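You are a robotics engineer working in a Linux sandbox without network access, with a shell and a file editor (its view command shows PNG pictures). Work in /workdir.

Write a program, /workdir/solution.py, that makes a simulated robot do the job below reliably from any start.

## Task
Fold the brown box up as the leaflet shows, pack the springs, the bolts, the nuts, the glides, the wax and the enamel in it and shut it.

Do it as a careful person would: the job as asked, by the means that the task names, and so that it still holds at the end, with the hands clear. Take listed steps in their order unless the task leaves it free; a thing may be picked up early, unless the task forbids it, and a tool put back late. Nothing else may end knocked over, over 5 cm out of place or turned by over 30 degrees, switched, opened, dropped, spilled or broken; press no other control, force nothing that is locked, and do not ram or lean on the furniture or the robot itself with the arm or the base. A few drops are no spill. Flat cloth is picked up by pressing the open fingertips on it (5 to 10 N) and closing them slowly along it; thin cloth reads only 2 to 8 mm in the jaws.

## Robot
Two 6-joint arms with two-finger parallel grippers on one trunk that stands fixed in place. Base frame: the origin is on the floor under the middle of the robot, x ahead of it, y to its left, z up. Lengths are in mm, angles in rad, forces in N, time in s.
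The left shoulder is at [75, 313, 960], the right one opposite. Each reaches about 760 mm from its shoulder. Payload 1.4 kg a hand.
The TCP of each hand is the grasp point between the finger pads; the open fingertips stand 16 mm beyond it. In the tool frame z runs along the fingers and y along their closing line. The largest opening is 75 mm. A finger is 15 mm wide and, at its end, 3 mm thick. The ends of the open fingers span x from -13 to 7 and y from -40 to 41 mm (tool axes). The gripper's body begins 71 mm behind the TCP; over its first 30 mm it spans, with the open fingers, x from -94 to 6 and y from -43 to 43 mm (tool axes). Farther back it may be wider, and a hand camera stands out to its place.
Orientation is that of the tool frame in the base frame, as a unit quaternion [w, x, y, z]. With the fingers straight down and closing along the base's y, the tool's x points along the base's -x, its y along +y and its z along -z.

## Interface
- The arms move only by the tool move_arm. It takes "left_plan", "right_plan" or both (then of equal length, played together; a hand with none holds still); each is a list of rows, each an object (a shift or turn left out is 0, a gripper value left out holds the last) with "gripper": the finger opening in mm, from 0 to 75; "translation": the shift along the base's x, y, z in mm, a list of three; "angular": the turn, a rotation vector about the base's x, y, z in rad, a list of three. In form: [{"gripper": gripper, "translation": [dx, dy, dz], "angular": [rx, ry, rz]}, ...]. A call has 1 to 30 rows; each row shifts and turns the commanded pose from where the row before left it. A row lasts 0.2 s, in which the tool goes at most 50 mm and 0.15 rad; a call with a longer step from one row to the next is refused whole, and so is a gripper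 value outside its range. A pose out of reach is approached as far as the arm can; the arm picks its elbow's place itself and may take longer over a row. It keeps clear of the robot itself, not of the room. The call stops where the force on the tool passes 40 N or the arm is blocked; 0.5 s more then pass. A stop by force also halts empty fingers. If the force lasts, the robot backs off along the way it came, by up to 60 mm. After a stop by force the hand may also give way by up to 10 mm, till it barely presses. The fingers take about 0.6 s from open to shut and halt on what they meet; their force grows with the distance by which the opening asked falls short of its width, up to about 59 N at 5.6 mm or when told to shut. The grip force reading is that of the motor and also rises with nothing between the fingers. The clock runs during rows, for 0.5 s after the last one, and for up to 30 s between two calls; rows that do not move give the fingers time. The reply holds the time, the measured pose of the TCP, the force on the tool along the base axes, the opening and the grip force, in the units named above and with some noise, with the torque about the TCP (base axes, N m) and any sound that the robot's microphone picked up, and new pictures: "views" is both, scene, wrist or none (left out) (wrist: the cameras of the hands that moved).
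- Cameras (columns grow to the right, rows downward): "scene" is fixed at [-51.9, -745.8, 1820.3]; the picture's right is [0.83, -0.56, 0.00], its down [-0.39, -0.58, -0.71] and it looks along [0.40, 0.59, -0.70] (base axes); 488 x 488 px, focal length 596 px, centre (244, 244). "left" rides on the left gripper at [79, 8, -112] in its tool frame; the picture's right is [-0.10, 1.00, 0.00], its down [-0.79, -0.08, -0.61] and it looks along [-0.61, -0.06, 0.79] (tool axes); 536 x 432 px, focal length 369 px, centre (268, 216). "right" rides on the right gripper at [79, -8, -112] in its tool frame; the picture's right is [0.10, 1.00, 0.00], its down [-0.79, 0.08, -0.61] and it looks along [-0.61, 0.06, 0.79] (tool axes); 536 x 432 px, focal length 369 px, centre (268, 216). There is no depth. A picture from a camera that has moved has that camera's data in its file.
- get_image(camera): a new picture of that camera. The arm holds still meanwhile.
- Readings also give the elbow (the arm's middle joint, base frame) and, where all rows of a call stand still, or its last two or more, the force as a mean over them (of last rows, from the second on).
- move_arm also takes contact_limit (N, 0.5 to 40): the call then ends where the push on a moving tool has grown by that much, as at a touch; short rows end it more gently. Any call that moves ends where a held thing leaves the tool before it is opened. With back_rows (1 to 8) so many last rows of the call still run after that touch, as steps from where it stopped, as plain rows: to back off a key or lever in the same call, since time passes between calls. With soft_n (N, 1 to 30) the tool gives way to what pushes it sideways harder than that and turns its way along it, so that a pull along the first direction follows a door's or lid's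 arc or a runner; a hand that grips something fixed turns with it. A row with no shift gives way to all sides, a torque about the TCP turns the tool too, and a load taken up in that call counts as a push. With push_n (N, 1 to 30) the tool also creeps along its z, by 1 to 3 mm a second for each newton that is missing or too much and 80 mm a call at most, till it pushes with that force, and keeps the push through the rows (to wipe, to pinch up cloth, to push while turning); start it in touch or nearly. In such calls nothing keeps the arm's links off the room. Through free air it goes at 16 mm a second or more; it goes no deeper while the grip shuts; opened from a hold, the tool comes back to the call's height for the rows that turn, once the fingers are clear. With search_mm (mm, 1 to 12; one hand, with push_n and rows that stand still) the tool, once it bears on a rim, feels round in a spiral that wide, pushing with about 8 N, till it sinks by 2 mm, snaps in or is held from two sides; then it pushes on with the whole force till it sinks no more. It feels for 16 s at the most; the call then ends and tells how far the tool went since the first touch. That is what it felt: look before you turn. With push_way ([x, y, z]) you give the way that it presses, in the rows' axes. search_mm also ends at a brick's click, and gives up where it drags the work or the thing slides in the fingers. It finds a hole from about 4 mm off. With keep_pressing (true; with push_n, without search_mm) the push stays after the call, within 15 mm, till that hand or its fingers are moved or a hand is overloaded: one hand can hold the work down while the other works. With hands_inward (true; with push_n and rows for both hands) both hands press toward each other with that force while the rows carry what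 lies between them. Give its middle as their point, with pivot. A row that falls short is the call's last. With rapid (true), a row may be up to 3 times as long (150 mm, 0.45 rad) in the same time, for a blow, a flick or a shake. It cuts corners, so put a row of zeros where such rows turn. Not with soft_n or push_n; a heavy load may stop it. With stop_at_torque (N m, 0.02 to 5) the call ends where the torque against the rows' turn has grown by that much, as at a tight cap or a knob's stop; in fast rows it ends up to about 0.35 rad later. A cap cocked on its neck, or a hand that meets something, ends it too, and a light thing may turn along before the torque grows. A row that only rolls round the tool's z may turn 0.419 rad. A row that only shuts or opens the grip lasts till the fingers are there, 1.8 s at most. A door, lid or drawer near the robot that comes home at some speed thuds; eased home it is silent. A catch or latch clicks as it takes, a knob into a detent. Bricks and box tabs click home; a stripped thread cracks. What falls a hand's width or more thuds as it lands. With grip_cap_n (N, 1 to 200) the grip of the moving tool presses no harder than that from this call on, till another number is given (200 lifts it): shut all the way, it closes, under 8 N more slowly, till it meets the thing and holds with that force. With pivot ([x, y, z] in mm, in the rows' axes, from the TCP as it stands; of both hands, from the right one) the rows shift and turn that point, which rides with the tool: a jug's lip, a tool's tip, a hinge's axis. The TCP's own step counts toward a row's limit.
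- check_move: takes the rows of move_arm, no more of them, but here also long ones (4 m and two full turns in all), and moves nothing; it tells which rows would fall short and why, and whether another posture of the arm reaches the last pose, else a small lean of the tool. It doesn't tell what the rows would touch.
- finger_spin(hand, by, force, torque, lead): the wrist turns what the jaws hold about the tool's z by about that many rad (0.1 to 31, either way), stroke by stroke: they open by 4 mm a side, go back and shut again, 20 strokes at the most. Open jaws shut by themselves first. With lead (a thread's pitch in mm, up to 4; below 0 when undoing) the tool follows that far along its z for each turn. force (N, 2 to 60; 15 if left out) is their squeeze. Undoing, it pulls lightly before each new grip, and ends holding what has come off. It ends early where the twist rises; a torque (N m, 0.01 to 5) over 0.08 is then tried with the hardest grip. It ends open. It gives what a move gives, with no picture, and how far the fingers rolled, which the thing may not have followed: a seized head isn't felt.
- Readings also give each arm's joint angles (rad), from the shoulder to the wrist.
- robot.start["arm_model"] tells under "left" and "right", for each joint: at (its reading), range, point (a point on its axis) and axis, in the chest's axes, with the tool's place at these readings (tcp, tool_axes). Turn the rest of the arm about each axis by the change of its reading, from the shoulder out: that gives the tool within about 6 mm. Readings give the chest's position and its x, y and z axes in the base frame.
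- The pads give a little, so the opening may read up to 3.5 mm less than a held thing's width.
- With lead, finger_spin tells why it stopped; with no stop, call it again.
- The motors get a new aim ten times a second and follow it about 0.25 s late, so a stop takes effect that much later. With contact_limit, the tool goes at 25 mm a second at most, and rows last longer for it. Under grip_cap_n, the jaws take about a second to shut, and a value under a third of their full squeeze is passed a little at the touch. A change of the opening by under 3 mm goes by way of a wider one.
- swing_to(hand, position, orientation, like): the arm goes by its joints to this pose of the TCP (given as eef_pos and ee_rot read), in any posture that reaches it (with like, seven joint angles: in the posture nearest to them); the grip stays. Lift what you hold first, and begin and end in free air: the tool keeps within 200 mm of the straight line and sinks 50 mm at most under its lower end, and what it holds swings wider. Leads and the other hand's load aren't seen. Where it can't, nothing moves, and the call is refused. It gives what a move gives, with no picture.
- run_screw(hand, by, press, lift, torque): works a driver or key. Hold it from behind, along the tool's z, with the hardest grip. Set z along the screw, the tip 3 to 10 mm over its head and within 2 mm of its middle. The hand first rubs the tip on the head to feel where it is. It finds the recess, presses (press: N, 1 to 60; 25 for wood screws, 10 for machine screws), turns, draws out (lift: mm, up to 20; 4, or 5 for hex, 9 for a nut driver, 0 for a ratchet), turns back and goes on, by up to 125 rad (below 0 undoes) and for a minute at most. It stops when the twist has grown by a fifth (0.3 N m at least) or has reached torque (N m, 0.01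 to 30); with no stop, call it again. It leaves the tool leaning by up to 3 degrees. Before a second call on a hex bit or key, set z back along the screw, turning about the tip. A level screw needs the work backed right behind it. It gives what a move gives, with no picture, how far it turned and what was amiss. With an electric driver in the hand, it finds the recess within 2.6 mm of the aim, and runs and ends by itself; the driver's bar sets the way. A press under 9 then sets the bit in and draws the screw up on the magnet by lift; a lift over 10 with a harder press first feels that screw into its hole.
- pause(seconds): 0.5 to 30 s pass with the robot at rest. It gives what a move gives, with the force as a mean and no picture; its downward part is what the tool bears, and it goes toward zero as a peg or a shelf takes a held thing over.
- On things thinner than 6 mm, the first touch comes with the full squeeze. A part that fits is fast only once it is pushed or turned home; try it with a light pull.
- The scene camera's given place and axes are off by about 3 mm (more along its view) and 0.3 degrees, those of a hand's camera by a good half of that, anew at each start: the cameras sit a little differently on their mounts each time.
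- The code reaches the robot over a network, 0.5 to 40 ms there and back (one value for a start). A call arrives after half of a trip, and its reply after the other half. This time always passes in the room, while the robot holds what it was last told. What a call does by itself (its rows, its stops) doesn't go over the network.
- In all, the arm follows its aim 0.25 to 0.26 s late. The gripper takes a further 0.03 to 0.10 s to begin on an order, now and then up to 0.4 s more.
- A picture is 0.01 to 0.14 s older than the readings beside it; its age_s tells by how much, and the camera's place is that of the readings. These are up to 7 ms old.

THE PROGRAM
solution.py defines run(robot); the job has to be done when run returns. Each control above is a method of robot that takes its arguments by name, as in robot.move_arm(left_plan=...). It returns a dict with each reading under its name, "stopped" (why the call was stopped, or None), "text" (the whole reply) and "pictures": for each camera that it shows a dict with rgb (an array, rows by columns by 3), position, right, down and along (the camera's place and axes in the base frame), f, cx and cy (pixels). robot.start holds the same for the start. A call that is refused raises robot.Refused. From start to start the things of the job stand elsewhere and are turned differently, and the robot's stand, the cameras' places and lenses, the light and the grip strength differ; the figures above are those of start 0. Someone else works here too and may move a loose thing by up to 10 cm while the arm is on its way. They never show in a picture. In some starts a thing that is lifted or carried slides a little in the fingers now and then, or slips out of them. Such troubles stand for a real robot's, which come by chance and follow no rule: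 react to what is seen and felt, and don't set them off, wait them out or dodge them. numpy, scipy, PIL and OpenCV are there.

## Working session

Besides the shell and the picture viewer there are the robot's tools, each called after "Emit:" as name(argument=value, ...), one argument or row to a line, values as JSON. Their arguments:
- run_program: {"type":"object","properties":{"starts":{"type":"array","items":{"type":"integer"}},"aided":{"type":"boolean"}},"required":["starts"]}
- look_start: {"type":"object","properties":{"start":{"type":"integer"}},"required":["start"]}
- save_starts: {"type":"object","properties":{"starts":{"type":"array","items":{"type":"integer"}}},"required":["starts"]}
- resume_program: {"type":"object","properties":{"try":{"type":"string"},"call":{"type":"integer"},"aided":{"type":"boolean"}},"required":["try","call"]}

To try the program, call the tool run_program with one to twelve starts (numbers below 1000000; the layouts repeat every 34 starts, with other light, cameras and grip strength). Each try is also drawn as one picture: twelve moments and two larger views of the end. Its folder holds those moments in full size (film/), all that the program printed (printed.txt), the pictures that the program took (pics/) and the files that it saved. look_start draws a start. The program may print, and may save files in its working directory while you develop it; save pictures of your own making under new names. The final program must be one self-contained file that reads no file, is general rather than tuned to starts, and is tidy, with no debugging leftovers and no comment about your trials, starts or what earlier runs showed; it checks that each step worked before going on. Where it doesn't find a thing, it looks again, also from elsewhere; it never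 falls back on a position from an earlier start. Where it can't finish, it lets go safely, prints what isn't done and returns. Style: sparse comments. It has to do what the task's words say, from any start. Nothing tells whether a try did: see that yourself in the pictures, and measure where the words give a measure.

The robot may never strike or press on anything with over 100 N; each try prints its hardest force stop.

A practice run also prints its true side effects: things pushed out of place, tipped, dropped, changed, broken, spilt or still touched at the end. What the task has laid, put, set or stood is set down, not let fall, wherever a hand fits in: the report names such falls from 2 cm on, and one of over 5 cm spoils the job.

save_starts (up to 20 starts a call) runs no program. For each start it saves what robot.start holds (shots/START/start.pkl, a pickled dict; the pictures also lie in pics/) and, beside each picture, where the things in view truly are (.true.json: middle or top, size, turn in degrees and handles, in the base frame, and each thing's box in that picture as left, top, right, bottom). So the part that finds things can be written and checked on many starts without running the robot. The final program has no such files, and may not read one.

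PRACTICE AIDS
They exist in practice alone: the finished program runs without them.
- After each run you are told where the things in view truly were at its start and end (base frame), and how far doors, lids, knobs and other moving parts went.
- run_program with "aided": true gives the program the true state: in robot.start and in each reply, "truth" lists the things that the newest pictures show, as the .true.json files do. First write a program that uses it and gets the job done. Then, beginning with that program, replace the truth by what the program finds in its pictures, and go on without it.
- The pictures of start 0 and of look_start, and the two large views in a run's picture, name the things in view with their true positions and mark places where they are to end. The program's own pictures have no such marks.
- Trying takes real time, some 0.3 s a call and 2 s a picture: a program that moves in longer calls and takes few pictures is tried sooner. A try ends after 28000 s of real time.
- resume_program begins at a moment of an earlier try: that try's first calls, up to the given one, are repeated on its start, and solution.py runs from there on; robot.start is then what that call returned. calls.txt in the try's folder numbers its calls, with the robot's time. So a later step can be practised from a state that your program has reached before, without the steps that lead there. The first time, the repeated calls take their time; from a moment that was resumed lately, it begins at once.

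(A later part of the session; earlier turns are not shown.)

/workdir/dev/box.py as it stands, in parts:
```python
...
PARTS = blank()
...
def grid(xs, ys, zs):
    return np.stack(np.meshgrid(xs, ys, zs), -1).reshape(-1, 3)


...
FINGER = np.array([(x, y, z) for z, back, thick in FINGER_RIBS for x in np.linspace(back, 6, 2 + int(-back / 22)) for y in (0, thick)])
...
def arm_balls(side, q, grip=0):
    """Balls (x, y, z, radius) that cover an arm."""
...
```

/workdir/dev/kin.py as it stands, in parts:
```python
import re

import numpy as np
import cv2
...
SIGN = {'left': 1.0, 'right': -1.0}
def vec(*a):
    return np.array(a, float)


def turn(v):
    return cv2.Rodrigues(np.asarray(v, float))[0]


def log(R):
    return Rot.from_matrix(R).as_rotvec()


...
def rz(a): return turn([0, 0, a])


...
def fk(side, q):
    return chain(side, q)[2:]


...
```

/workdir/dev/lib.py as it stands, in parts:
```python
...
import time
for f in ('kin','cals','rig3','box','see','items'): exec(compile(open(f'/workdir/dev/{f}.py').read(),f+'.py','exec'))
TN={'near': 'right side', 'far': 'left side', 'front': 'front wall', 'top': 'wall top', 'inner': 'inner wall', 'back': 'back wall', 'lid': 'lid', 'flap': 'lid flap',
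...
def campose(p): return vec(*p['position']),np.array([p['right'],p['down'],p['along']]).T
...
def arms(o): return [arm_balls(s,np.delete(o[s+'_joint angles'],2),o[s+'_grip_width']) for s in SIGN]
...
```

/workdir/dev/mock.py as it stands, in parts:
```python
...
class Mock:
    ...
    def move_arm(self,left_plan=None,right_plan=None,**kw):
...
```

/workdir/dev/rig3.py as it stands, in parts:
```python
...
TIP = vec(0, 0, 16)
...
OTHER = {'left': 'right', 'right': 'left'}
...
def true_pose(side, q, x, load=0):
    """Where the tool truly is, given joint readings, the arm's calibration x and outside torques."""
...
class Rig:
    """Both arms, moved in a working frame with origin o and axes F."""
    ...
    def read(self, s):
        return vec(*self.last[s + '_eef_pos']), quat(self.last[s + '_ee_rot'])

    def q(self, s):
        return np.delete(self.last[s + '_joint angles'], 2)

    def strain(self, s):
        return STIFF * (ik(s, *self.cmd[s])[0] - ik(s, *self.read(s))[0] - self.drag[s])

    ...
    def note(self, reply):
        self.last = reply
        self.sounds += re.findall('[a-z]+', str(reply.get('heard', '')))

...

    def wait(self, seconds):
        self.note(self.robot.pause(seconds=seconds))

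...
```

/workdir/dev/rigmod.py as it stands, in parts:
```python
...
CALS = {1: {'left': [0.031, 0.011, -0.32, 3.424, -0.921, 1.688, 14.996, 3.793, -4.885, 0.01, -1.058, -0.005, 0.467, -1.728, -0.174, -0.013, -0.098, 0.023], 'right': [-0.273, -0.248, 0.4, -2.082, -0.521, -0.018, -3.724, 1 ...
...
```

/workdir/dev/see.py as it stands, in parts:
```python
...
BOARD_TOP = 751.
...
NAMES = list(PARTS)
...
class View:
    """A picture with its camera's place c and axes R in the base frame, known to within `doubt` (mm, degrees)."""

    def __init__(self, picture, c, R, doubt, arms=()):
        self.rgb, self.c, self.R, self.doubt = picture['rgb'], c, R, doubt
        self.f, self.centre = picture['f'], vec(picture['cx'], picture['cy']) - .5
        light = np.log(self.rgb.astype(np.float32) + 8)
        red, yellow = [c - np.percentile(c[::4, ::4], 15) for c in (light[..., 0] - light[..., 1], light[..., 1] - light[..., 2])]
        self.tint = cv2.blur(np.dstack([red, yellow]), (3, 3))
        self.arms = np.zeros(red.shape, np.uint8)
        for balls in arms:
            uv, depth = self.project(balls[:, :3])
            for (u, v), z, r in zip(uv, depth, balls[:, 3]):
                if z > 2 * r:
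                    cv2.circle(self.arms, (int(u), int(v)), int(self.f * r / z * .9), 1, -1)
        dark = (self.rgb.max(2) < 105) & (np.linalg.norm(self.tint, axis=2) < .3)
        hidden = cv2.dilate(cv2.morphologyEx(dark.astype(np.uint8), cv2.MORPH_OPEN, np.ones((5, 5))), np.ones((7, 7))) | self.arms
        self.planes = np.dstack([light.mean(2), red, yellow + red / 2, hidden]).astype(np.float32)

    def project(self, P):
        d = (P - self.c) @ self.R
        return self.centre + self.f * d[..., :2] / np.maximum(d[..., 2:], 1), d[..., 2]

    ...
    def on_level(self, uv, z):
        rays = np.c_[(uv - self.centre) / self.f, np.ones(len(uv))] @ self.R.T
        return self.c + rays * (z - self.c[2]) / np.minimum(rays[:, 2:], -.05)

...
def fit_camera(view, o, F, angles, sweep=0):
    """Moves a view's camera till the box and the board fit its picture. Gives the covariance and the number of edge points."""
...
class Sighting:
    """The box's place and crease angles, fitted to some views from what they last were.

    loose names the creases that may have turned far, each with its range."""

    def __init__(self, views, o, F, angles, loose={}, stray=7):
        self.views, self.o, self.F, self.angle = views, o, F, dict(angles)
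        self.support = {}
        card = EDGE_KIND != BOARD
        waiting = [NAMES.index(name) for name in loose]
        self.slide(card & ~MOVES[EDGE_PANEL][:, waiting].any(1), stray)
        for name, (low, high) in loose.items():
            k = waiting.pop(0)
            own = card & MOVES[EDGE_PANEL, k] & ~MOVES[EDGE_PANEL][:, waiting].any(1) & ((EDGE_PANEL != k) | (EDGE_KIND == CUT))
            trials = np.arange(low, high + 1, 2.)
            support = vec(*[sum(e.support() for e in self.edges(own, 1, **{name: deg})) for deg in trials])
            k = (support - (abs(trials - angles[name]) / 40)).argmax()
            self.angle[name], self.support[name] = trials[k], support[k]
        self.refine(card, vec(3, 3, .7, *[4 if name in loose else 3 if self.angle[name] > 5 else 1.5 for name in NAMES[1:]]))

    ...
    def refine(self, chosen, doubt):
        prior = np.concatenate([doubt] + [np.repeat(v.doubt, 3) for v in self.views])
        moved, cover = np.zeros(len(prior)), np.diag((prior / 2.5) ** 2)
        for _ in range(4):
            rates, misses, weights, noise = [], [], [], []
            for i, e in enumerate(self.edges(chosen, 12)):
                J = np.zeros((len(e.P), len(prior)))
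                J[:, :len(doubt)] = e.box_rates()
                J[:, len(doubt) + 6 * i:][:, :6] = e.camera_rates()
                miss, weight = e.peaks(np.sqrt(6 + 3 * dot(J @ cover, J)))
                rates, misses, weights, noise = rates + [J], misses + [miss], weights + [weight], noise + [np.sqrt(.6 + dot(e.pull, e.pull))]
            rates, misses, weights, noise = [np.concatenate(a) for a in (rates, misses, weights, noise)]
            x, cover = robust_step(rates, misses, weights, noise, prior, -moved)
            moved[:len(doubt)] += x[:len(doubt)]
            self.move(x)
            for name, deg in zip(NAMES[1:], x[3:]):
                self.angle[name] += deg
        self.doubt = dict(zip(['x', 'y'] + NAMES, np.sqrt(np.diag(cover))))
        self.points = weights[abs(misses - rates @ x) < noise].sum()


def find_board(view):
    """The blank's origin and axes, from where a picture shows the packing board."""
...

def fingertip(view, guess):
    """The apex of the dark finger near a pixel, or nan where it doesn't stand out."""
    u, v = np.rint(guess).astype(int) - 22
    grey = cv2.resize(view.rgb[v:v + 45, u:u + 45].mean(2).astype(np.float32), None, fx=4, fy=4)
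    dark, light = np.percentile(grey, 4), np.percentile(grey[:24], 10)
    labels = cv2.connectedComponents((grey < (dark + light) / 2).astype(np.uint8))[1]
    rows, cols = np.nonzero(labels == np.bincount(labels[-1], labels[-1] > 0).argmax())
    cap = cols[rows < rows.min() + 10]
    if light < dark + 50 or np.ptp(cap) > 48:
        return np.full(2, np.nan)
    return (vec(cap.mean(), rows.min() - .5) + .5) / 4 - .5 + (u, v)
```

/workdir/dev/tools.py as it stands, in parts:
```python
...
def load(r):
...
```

```bash
cd /workdir/dev; mkdir -p old; cp *.py old/; python3 - <<'E'
import re
s=open('see.py').read()
s=s.replace('''    def __init__(self, picture, c, R, doubt, arms=()):''','''    def __init__(self, picture, c, R, doubt, arms=(), solids=()):''')
s=s.replace('''                    cv2.circle(self.arms, (int(u), int(v)), int(self.f * r / z * .9), 1, -1)
''','''                    cv2.circle(self.arms, (int(u), int(v)), int(self.f * r / z * .9), 1, -1)
        for points in solids:
            cv2.fillConvexPoly(self.arms, cv2.convexHull(self.project(points)[0].astype(np.int32)), 1)
''')
s=s.replace('''    loose names the creases that may have turned far, each with its range."""

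    def __init__(self, views, o, F, angles, loose={}, stray=7):''','''    loose names the creases that may have turned far, each with its range; the free ones may have turned a little."""

    def __init__(self, views, o, F, angles, loose, free, stray):''')
s=s.replace('''4 if name in loose else 3 if self.angle[name] > 5 else 1.5 for name in NAMES[1:]]))''','''4 if name in loose else 3 if name in free else .7 for name in NAMES[1:]]))''')
s=s.replace('''            for name, deg in zip(NAMES[1:], x[3:]):
                self.angle[name] += deg
''','''            for name, deg, room in zip(NAMES[1:], x[3:], doubt[3:]):
                self.angle[name] += deg * (room > 1)
''')
s=s.replace('''            moved[:len(doubt)] += x[:len(doubt)]
''','''            moved[:len(doubt)] += x[:len(doubt)] * np.r_[1, 1, 1, doubt[3:] > 1]
''')
open('see.py','w').write(s)
E
cat > eyes.py <<'E'


# joint offsets, shift and turn of the arm's foot, shift and turn of the camera's mount (mm, degrees)
ARM_DOUBT = vec(.5, .7, .7, 3, 3, 3, 10, 10, 10, .2, 1, .8, 1.8, 1.8, 1.8, .2, .2, .2)
FLAT = dict.fromkeys(PARTS, 0.)


def camera_pose(picture):
    return vec(*picture['position']), np.array([picture[k] for k in ('right', 'down', 'along')]).T


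class Shot:
    """A hand camera's newest picture, with the readings beside it."""

    def __init__(self, rig, s, loaded=False):
        self.side, self.picture, self.q, self.grip = s, rig.last['pictures'][s], rig.q(s), rig.last[s + '_grip_width']
        self.load, self.other = rig.strain(s) if loaded else 0, rig.balls(OTHER[s])
        (p, R), (c, C) = fk(s, self.q), camera_pose(self.picture)
        self.mount = R.T @ (c - p), R.T @ C

    def mounted(self, x):
        return self.mount[0] + x[12:15], turn(np.radians(x[15:])) @ self.mount[1]

    def camera(self, x):
        (p, R), (c, C) = true_pose(self.side, self.q, x, self.load), self.mounted(x)
        return p + R @ c, R @ C

    def view(self, x, doubt=(.4, .12)):
        p, R = true_pose(self.side, self.q, x, self.load)
        finger = np.r_[FINGER + (1, -1, 1), FINGER + (1, 2, 1)] + (0, self.grip / 2, 0)
        solids = [part * (1, m, 1) for m in (1, -1) for part in (finger[finger[:, 2] > -20], finger[finger[:, 2] < 0])]
        solids.append(grid((-94, 7), (-52, 52), (-60, -90)))
        return View(self.picture, *self.camera(x), doubt, [self.other], [P @ R.T + p for P in solids])

    def tips(self, x):
        c, C = self.mounted(x)
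        d = (grid((6,), (-1, 1), (16,)) * (1, self.grip / 2 + 1.9, 1) - c) @ C
        return vec(self.picture['cx'], self.picture['cy']) - .5 + self.picture['f'] * d[:, :2] / d[:, 2:]

    def match(self, x, o, F, sweep):
        """Finds from the flat blank where the camera truly was."""
        view = self.view(x)
        cover, self.points = fit_camera(view, o, F, FLAT, sweep)
        axes = np.kron(np.eye(2), F.T)
        self.found, self.scale = (view.c, view.R), np.linalg.solve(np.linalg.cholesky(2 * cover + np.diag(np.repeat((.3, .004), 3))), axes)

    def miss(self, x):
        c, R = self.camera(x)
        return self.scale @ np.r_[c - self.found[0], np.degrees(log(R @ self.found[1].T))]


def calibrate(shots, o, F):
    """An arm's calibration from its pictures of the flat blank and of its own fingertips, and how many of them agree."""
    x = np.zeros(18)
    tips = np.array([[fingertip(shot.picture['rgb'], uv) - uv for uv in shot.tips(x)] for shot in shots])
    tips = np.ma.median(np.ma.masked_invalid(tips), 0).filled(np.nan) + shots[0].tips(x)

    def misses(x, used):
        return np.concatenate([shot.miss(x) for shot in used] + [x / ARM_DOUBT, np.nan_to_num(shots[0].tips(x) - tips).ravel() / .7])
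    for sweep, loss in ((9, 'soft_l1'), (3, 'soft_l1'), (0, 'cauchy')):
        for shot in shots:
            shot.match(x, o, F, sweep)
        used = [shot for shot in shots if shot.points > 25]
        x = least_squares(misses, x, args=(used,), loss=loss, f_scale=1.5, x_scale=ARM_DOUBT, max_nfev=15).x
        print('  cal', sweep, [f'{shot.points:.0f}/{np.linalg.norm(shot.miss(x)):.1f}' for shot in shots], x, (shots[0].tips(x) - tips).ravel())  #D
    return x, sum(np.linalg.norm(shot.miss(x)) < 6 for shot in used)


def find_blank(view):
    """The flat blank's origin and axes as a picture shows them, with the view's camera fitted to these; None if in doubt."""
    given = copy(view)
    _, o, F = find_board(view)
    fit_camera(view, o, F, FLAT, 1.5)
    back, middle, front = given.on_level(view.project(grid((0,), (-300, 0, 200), (0,)) @ F.T + o)[0], BOARD_TOP)
    o, F = middle, rz(np.arctan2(*(front - back)[:2] * (-1, 1)))
    view.c, view.R = given.c, given.R
    points = fit_camera(view, o, F, FLAT, 1)[1]
    print('  blank', o, np.degrees(log(F)[2]), points, view.c - given.c)  #D
    return (o, F) if points > 60 else None
E
python3 - <<'E'
s=open('/workdir/dev/see.py').read()
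s=s.replace("def fingertip(view, guess):","def fingertip(rgb, guess):").replace("cv2.resize(view.rgb[v:v + 45","cv2.resize(rgb[v:v + 45")
open('/workdir/dev/see.py','w').write(s)
s=open('/workdir/dev/kin.py').read()
s=s.replace("import re\n","import re\nfrom copy import copy\n")
open('/workdir/dev/kin.py','w').write(s)
s=open('/workdir/dev/rig3.py').read()
s=s.replace('''    def strain(self, s):''','''    def balls(self, s):
        return arm_balls(s, self.q(s), self.last[s + '_grip_width'])

    def strain(self, s):''')
s=s.replace('''    def wait(self, seconds):''','''    def snap(self, hands, views):
        self.note(self.robot.move_arm(**{s + '_plan': [{}] for s in hands}, views=views))

    def wait(self, seconds):''')
open('/workdir/dev/rig3.py','w').write(s)
s=open('/workdir/dev/lib.py').read()
s=s.replace("'see','items')","'see','items','eyes')")
s+='''
class Fake:
    def __init__(s,o): s.start=o
def rigat(o): return Rig(Fake(o))
'''
open('/workdir/dev/lib.py','w').write(s)
E
cat > t20.py <<'E'
from lib import *
np.set_printoptions(precision=1)
for k in range(20):
    S,T,O,F=shot(k);p=S['pictures']['scene'];b=T['packing board']
    o,G=find_blank(View(p,*campose(p),(3,.3),arms(S)));print(k,o-O,np.degrees(log(G@F.T)[2]).round(2),'board',F.T@(vec(*b['centre'])-O),b['yaw']-T['brown box']['yaw'])
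for st in (1,11):
    L=[x for x in load(f'004_start{st}') if x[3].get('pictures')];T={t['name']:t for t in L[0][3]['truth']};b=T['brown box'];O,F=vec(*b['centre'][:2],751),rz(np.radians(b['yaw']+180))
    for s in SIGN:
        sh=[Shot(rigat(o),s) for n,_,_,o in L[2:] if s in o['pictures']]
        for part in (sh[:9],sh[9:18]):
            t=time.time();x,n=calibrate(part,O,F);print(st,s,n,time.time()-t)
            X=vec(*CALS[st][s]);e=[]
            for a in sh:
                (p,R),(p1,R1)=true_pose(s,a.q,x),true_pose(s,a.q,X);e.append(p+R@TIP-p1-R1@TIP)
            print('    tip diff',np.mean(e,0),np.std(e,0))
E
python3 t20.py
```

```text
Traceback (most recent call last):
  File "/workdir/dev/t20.py", line 4, in <module>
    S,T,O,F=shot(k);p=S['pictures']['scene'];b=T['packing board']
                                               ~^^^^^^^^^^^^^^^^^
KeyError: 'packing board'
```

```bash
cd /workdir/dev; sed -i "s/;b=T\['packing board'\]//; s/,'board',F.T@(vec(\*b\['centre'\])-O),b\['yaw'\]-T\['brown box'\]\['yaw'\])/)/" t20.py; python3 t20.py
```

```text
  blank [481.2 145.1 751. ] 0.5826068457407357 118.61058291380365 [ 9.7 -0.8 -9.9]
0 [-7.8  2.1  0. ] 0.58
  blank [409.3  49.7 751. ] -0.19198756547970713 171.0352501444499 [ 8.3  4.9 -4.4]
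1 [-0.7 -2.3  0. ] -0.19
  blank [463.8 158.  751. ] 0.14506586939775953 168.37221471322263 [7.1 6.3 1.2]
2 [3.8 6.  0. ] 0.15
  blank [498.1  54.3 751. ] -1.5294865951158332 184.01021379852023 [ 3.7 11.8  2. ]
3 [-2.9  6.3  0. ] -0.53
  blank [405.1  59.5 751. ] 0.05093185484703271 142.41838825208293 [ 3.8  3.5 -3.3]
4 [-4.9  7.5  0. ] 0.05
  blank [441.3 121.1 751. ] -0.7977251675359385 187.90170374486576 [8.8 1.8 2.6]
5 [-6.7  1.1  0. ] 0.2
  blank [451.  171.8 751. ] 0.8547244027932528 180.2369817872697 [12.3 -2.7 -4.9]
6 [ 3.  -0.2  0. ] -0.15
  blank [354.1  42.8 751. ] 0.2598772286901537 143.24647929925374 [-5.3  3.9  0.6]
7 [-5.9  4.8  0. ] 0.26
  blank [414.    8.8 751. ] 0.10395713266592546 161.46597524395946 [11.4  6.2 -3.6]
8 [ 4.  -5.2  0. ] 0.1
  blank [508.5  42.8 751. ] 0.42594759420726785 156.18488849667372 [ 6.3 -5.2 -2.6]
9 [-1.5 -4.2  0. ] 0.43
  blank [411.5  56.  751. ] -0.08228804255052033 142.59527659702445 [9.3 4.7 0.5]
10 [1.5 4.  0. ] -0.08
  blank [356.7 101.9 751. ] 0.07915626146051219 193.75678614374704 [-4.1  1.8 -1.6]
11 [-3.3 -0.1  0. ] 0.08
  blank [508.   53.9 751. ] -0.1046108767867957 191.43241488319683 [ 6.5 -2.6 -6.4]
12 [5.  2.9 0. ] -0.1
  blank [465.8 101.5 751. ] -0.14706113544617738 137.24853213866362 [17.9  4.8 -5.6]
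13 [ 5.8 -0.5  0. ] -0.15
  blank [451.5 140.  751. ] -0.35561547624501927 200.49387345989587 [12.   1.9 -3.3]
14 [2.5 4.  0. ] -0.36
  blank [455.1 103.5 751. ] 0.014566289651928514 151.1297582704133 [ 7.6 -3.6  2.8]
15 [-4.9  1.5  0. ] 0.01
  blank [411.9  48.9 751. ] -0.23975902705908186 120.44990740369462 [ 4.4  5.5 -7.5]
16 [ 1.9 -3.1  0. ] -0.24
  blank [355.8 152.8 751. ] -0.11461299997586262 92.78134537054663 [1.4 3.3 0.9]
17 [-4.2  0.8  0. ] -0.11
  blank [508.2 151.3 751. ] 1.2655412304269453 165.13036751146404 [ 8.9  3.6 -9.5]
18 [11.2  1.3  0. ] -0.73
  blank [459.4  97.8 751. ] -0.4071031356636053 161.44474034633828 [ 6.6  6.5 -8.3]
19 [-1.6  1.8  0. ] -0.41
  cal 9 ['177/3.2', '175/1.4', '93/13.8', '166/1.9', '104/2.9', '77/0.7', '188/1.5', '106/1.5', '103/2.4'] [-0.   0.1 -0.5  3.1 -1.2  1.6 14.1  4.9 -3.9  0.2 -0.9  0.   1.  -1.  -0.6 -0.1 -0.1 -0. ] [-7.8  0.2  1.6 -0.6]
  cal 3 ['177/2.4', '178/2.3', '124/1.3', '167/2.2', '105/2.7', '79/0.9', '193/1.1', '105/1.3', '103/2.1'] [-0.   0.1 -0.3  3.  -1.   1.6 14.6  4.5 -3.   0.  -0.9  0.   0.9 -1.3 -0.6 -0.1 -0.   0. ] [-6.7  0.2  2.7 -0.6]
  cal 0 ['176/2.8', '177/2.0', '123/1.8', '166/2.2', '106/2.7', '80/1.2', '191/0.9', '106/1.3', '103/2.5'] [-0.   0.2 -0.4  3.  -1.1  1.7 14.6  4.2 -2.4  0.1 -0.8  0.   1.  -0.4 -0.9 -0.1 -0.   0.1] [-8.6  0.2  0.8 -0.6]
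1 left 9 10.24850344657898
    tip diff [ 1.  -0.2  0.1] [0.4 0.6 0.7]
  cal 9 ['143/2.4', '138/3.7', '109/2.0', '181/2.9', '124/1.8', '165/3.5', '156/2.9', '106/2.1', '228/1.5'] [-0.   0.1 -0.1  2.9 -0.9  1.6 13.9  3.5 -1.8  0.2 -0.9  0.1  1.1 -1.3 -0.3  0.1 -0.1  0. ] [-5.7  0.1  3.7 -0.7]
  cal 3 ['144/2.5', '141/3.5', '109/1.8', '181/2.9', '126/2.1', '166/3.5', '158/2.8', '107/2.0', '227/1.5'] [-0.   0.1 -0.3  3.  -0.9  1.6 13.7  3.6 -2.7  0.2 -0.9  0.1  1.1 -1.4 -0.4  0.1 -0.1  0. ] [-5.6  0.1  3.8 -0.7]
  cal 0 ['144/2.5', '139/3.7', '109/1.9', '181/3.0', '124/1.7', '166/3.7', '158/3.0', '107/1.9', '227/1.4'] [-0.   0.  -0.2  3.  -0.9  1.6 13.8  3.5 -2.4  0.2 -0.9  0.1  1.  -1.  -0.4  0.1 -0.1  0. ] [-6.4  0.1  3.1 -0.7]
1 left 9 13.075799465179443
    tip diff [-0.1  0.3  0.1] [0.4 0.4 0.5]
  cal 9 ['113/15.9', '113/21.1', '226/1.8', '145/1.3', '228/3.2', '144/2.9', '201/2.9', '194/3.1', '103/3.5'] [-0.  -0.1  0.7 -2.5 -0.4  0.2 -3.9 -1.   4.7 -0.1 -0.9 -0.   3.1 -0.5 -2.9 -0.3  0.1  0. ] [-3.  -0.5  6.3  0.3]
  cal 3 ['188/2.4', '170/1.6', '232/1.6', '146/1.4', '232/2.5', '147/1.9', '202/2.8', '196/2.6', '104/2.2'] [-0.  -0.2  0.6 -2.4 -0.6  0.  -3.3 -0.1  4.4 -0.  -0.7 -0.1  3.8  0.1 -4.  -0.   0.1  0. ] [-3.  -0.5  6.2  0.3]
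  cal 0 ['187/3.1', '170/1.2', '231/1.6', '144/1.5', '232/2.2', '147/1.7', '202/3.1', '195/2.6', '105/2.4'] [-0.  -0.1  0.5 -2.4 -0.6  0.1 -3.4 -0.4  4.4 -0.1 -0.7 -0.1  3.6 -0.4 -4.  -0.   0.2 -0. ] [-2.  -0.5  7.2  0.3]
1 right 9 15.085342645645142
    tip diff [-0.4 -0.1 -0.1] [0.5 0.3 0.3]
  cal 9 ['162/2.1', '228/1.7', '104/2.2', '122/2.9', '214/2.8', '170/2.6', '235/2.7', '160/1.9', '194/1.0'] [-0.1  0.3 -0.  -2.1 -0.3  0.2 -5.2 -0.5  3.5 -0.  -0.8 -0.1  3.4 -0.3 -3.6 -0.1 -0.   0. ] [-4.1 -0.3  5.1  0.4]
  cal 3 ['164/2.1', '230/1.7', '107/2.2', '125/2.9', '216/2.9', '170/2.5', '237/2.7', '161/1.9', '196/1.0'] [-0.1  0.3 -0.  -2.1 -0.3  0.2 -5.2 -0.5  3.5 -0.  -0.8 -0.1  3.4 -0.3 -3.6 -0.2 -0.   0. ] [-4.1 -0.4  5.2  0.4]
  cal 0 ['164/2.3', '230/1.4', '107/2.1', '124/3.3', '216/3.0', '170/2.6', '236/2.8', '161/1.7', '196/0.8'] [-0.1  0.3 -0.1 -2.1 -0.2  0.2 -5.5 -0.5  3.7  0.  -0.8 -0.1  3.3 -0.5 -3.5 -0.2 -0.   0. ] [-3.8 -0.4  5.4  0.4]
1 right 9 16.794809341430664
    tip diff [-0.3 -0.6 -0.4] [0.5 0.6 0.7]
  cal 9 ['177/1.5', '180/2.3', '169/1.1', '125/2.0', '159/1.3', '144/1.9', '166/1.9', '229/2.0', '87/1.6'] [-0.1  0.5  0.  -1.6 -1.  -1.1 -2.7  0.7  0.5  0.  -1.4  0.3  1.2  0.7  0.9 -0.   0.  -0. ] [-5.5  0.1  4.  -0.8]
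  cal 3 ['186/1.5', '183/2.2', '173/1.2', '127/2.0', '160/1.3', '146/1.9', '168/1.9', '235/1.9', '87/1.6'] [-0.1  0.5  0.  -1.6 -1.  -1.1 -2.7  0.6  0.5  0.  -1.4  0.3  1.2  0.7  0.9  0.   0.  -0. ] [-5.5  0.1  4.  -0.8]
  cal 0 ['186/1.4', '183/2.2', '173/1.1', '127/2.0', '160/1.4', '146/2.0', '168/2.0', '235/1.9', '87/1.5'] [-0.1  0.5  0.1 -1.5 -1.  -1.  -2.6  0.7  0.4  0.  -1.5  0.2  1.1  1.   1.1  0.   0.   0. ] [-6.   0.1  3.5 -0.8]
11 left 9 13.63438081741333
    tip diff [-0.2  0.5  0.2] [0.2 0.3 0.3]
  cal 9 ['159/1.6', '144/1.7', '109/2.2', '87/1.3', '180/2.5', '196/2.8', '205/3.7', '195/2.7', '150/1.7'] [-0.   0.3 -0.1 -1.4 -0.9 -0.8 -1.5  1.7 -0.6  0.1 -1.4  0.1  1.4  0.1  0.3 -0.   0.1  0. ] [-3.7  0.3  5.8 -0.5]
  cal 3 ['163/1.6', '148/1.7', '115/2.0', '89/1.4', '183/2.6', '199/2.6', '210/3.6', '195/2.7', '152/1.7'] [-0.   0.4 -0.1 -1.4 -0.9 -0.8 -1.5  1.8 -0.6  0.1 -1.4  0.1  1.4  0.1  0.3 -0.   0.1  0. ] [-3.8  0.3  5.7 -0.5]
  cal 0 ['163/1.6', '148/1.8', '115/2.2', '89/1.2', '183/2.3', '199/2.7', '210/3.9', '195/3.0', '152/1.5'] [-0.   0.4 -0.2 -1.3 -0.9 -0.8 -1.2  2.1 -1.   0.1 -1.4  0.   1.5 -0.4  0.4  0.   0.  -0. ] [-2.5  0.4  7.  -0.5]
11 left 9 14.860212087631226
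    tip diff [0.7 0.8 0.1] [0.5 0.3 0.2]
  cal 9 ['137/1.5', '161/1.8', '192/2.6', '200/2.7', '97/1.1', '131/1.2', '231/2.6', '119/1.6', '206/1.4'] [ 0.1  0.4 -0.1  1.3  1.7 -4.1  9.   6.2 -1.3  0.  -1.2  0.2  2.9  2.  -0.5  0.1  0.1 -0.1] [-3.8 -0.3  5.6  0.5]
  cal 3 ['139/1.5', '162/1.8', '198/2.7', '204/2.7', '99/1.1', '153/1.4', '235/2.6', '119/1.6', '210/1.4'] [ 0.1  0.4 -0.1  1.3  1.7 -4.1  9.   6.2 -1.3  0.  -1.2  0.2  2.8  2.  -0.5  0.1  0.1 -0.1] [-3.8 -0.3  5.6  0.5]
  cal 0 ['139/1.3', '162/1.6', '198/3.1', '204/2.7', '99/0.8', '153/1.1', '235/3.0', '119/1.7', '210/1.7'] [ 0.1  0.4 -0.1  1.4  1.7 -4.1  8.8  6.  -1.5 -0.  -1.2  0.2  2.7  1.8 -0.4  0.1  0.1 -0.1] [-3.6 -0.3  5.8  0.5]
11 right 9 15.414250612258911
    tip diff [-0.4 -0.  -0.3] [0.2 0.1 0.2]
  cal 9 ['134/1.3', '194/2.8', '110/41.5', '231/2.3', '149/2.7', '214/1.5', '193/1.8', '147/1.7', '172/1.6'] [ 0.1  0.5 -0.4  1.5  1.7 -4.   8.4  5.  -1.1 -0.  -1.2  0.2  2.4  2.1  1.3  0.1 -0.  -0.1] [-5.  -0.6  4.5  0.2]
  cal 3 ['142/0.9', '201/2.6', '158/2.4', '242/2.8', '152/2.1', '221/1.6', '204/1.4', '174/1.5', '178/1.2'] [ 0.   0.5 -0.4  1.5  1.7 -4.1  7.7  5.5 -0.8 -0.  -1.1  0.1  2.5  1.7  1.5  0.2 -0.1 -0. ] [-3.6 -0.5  5.9  0.4]
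  cal 0 ['143/0.9', '201/2.7', '159/2.5', '242/2.7', '152/2.2', '219/1.6', '199/1.6', '173/1.4', '178/1.8'] [ 0.   0.5 -0.5  1.6  1.7 -4.1  6.9  5.5 -0.9 -0.  -1.1  0.1  2.3  1.   1.6  0.1 -0.1 -0.1] [-2.  -0.5  7.5  0.4]
11 right 9 19.70175290107727
    tip diff [-1.3 -0.6  0.4] [0.3 0.4 0.3]
```

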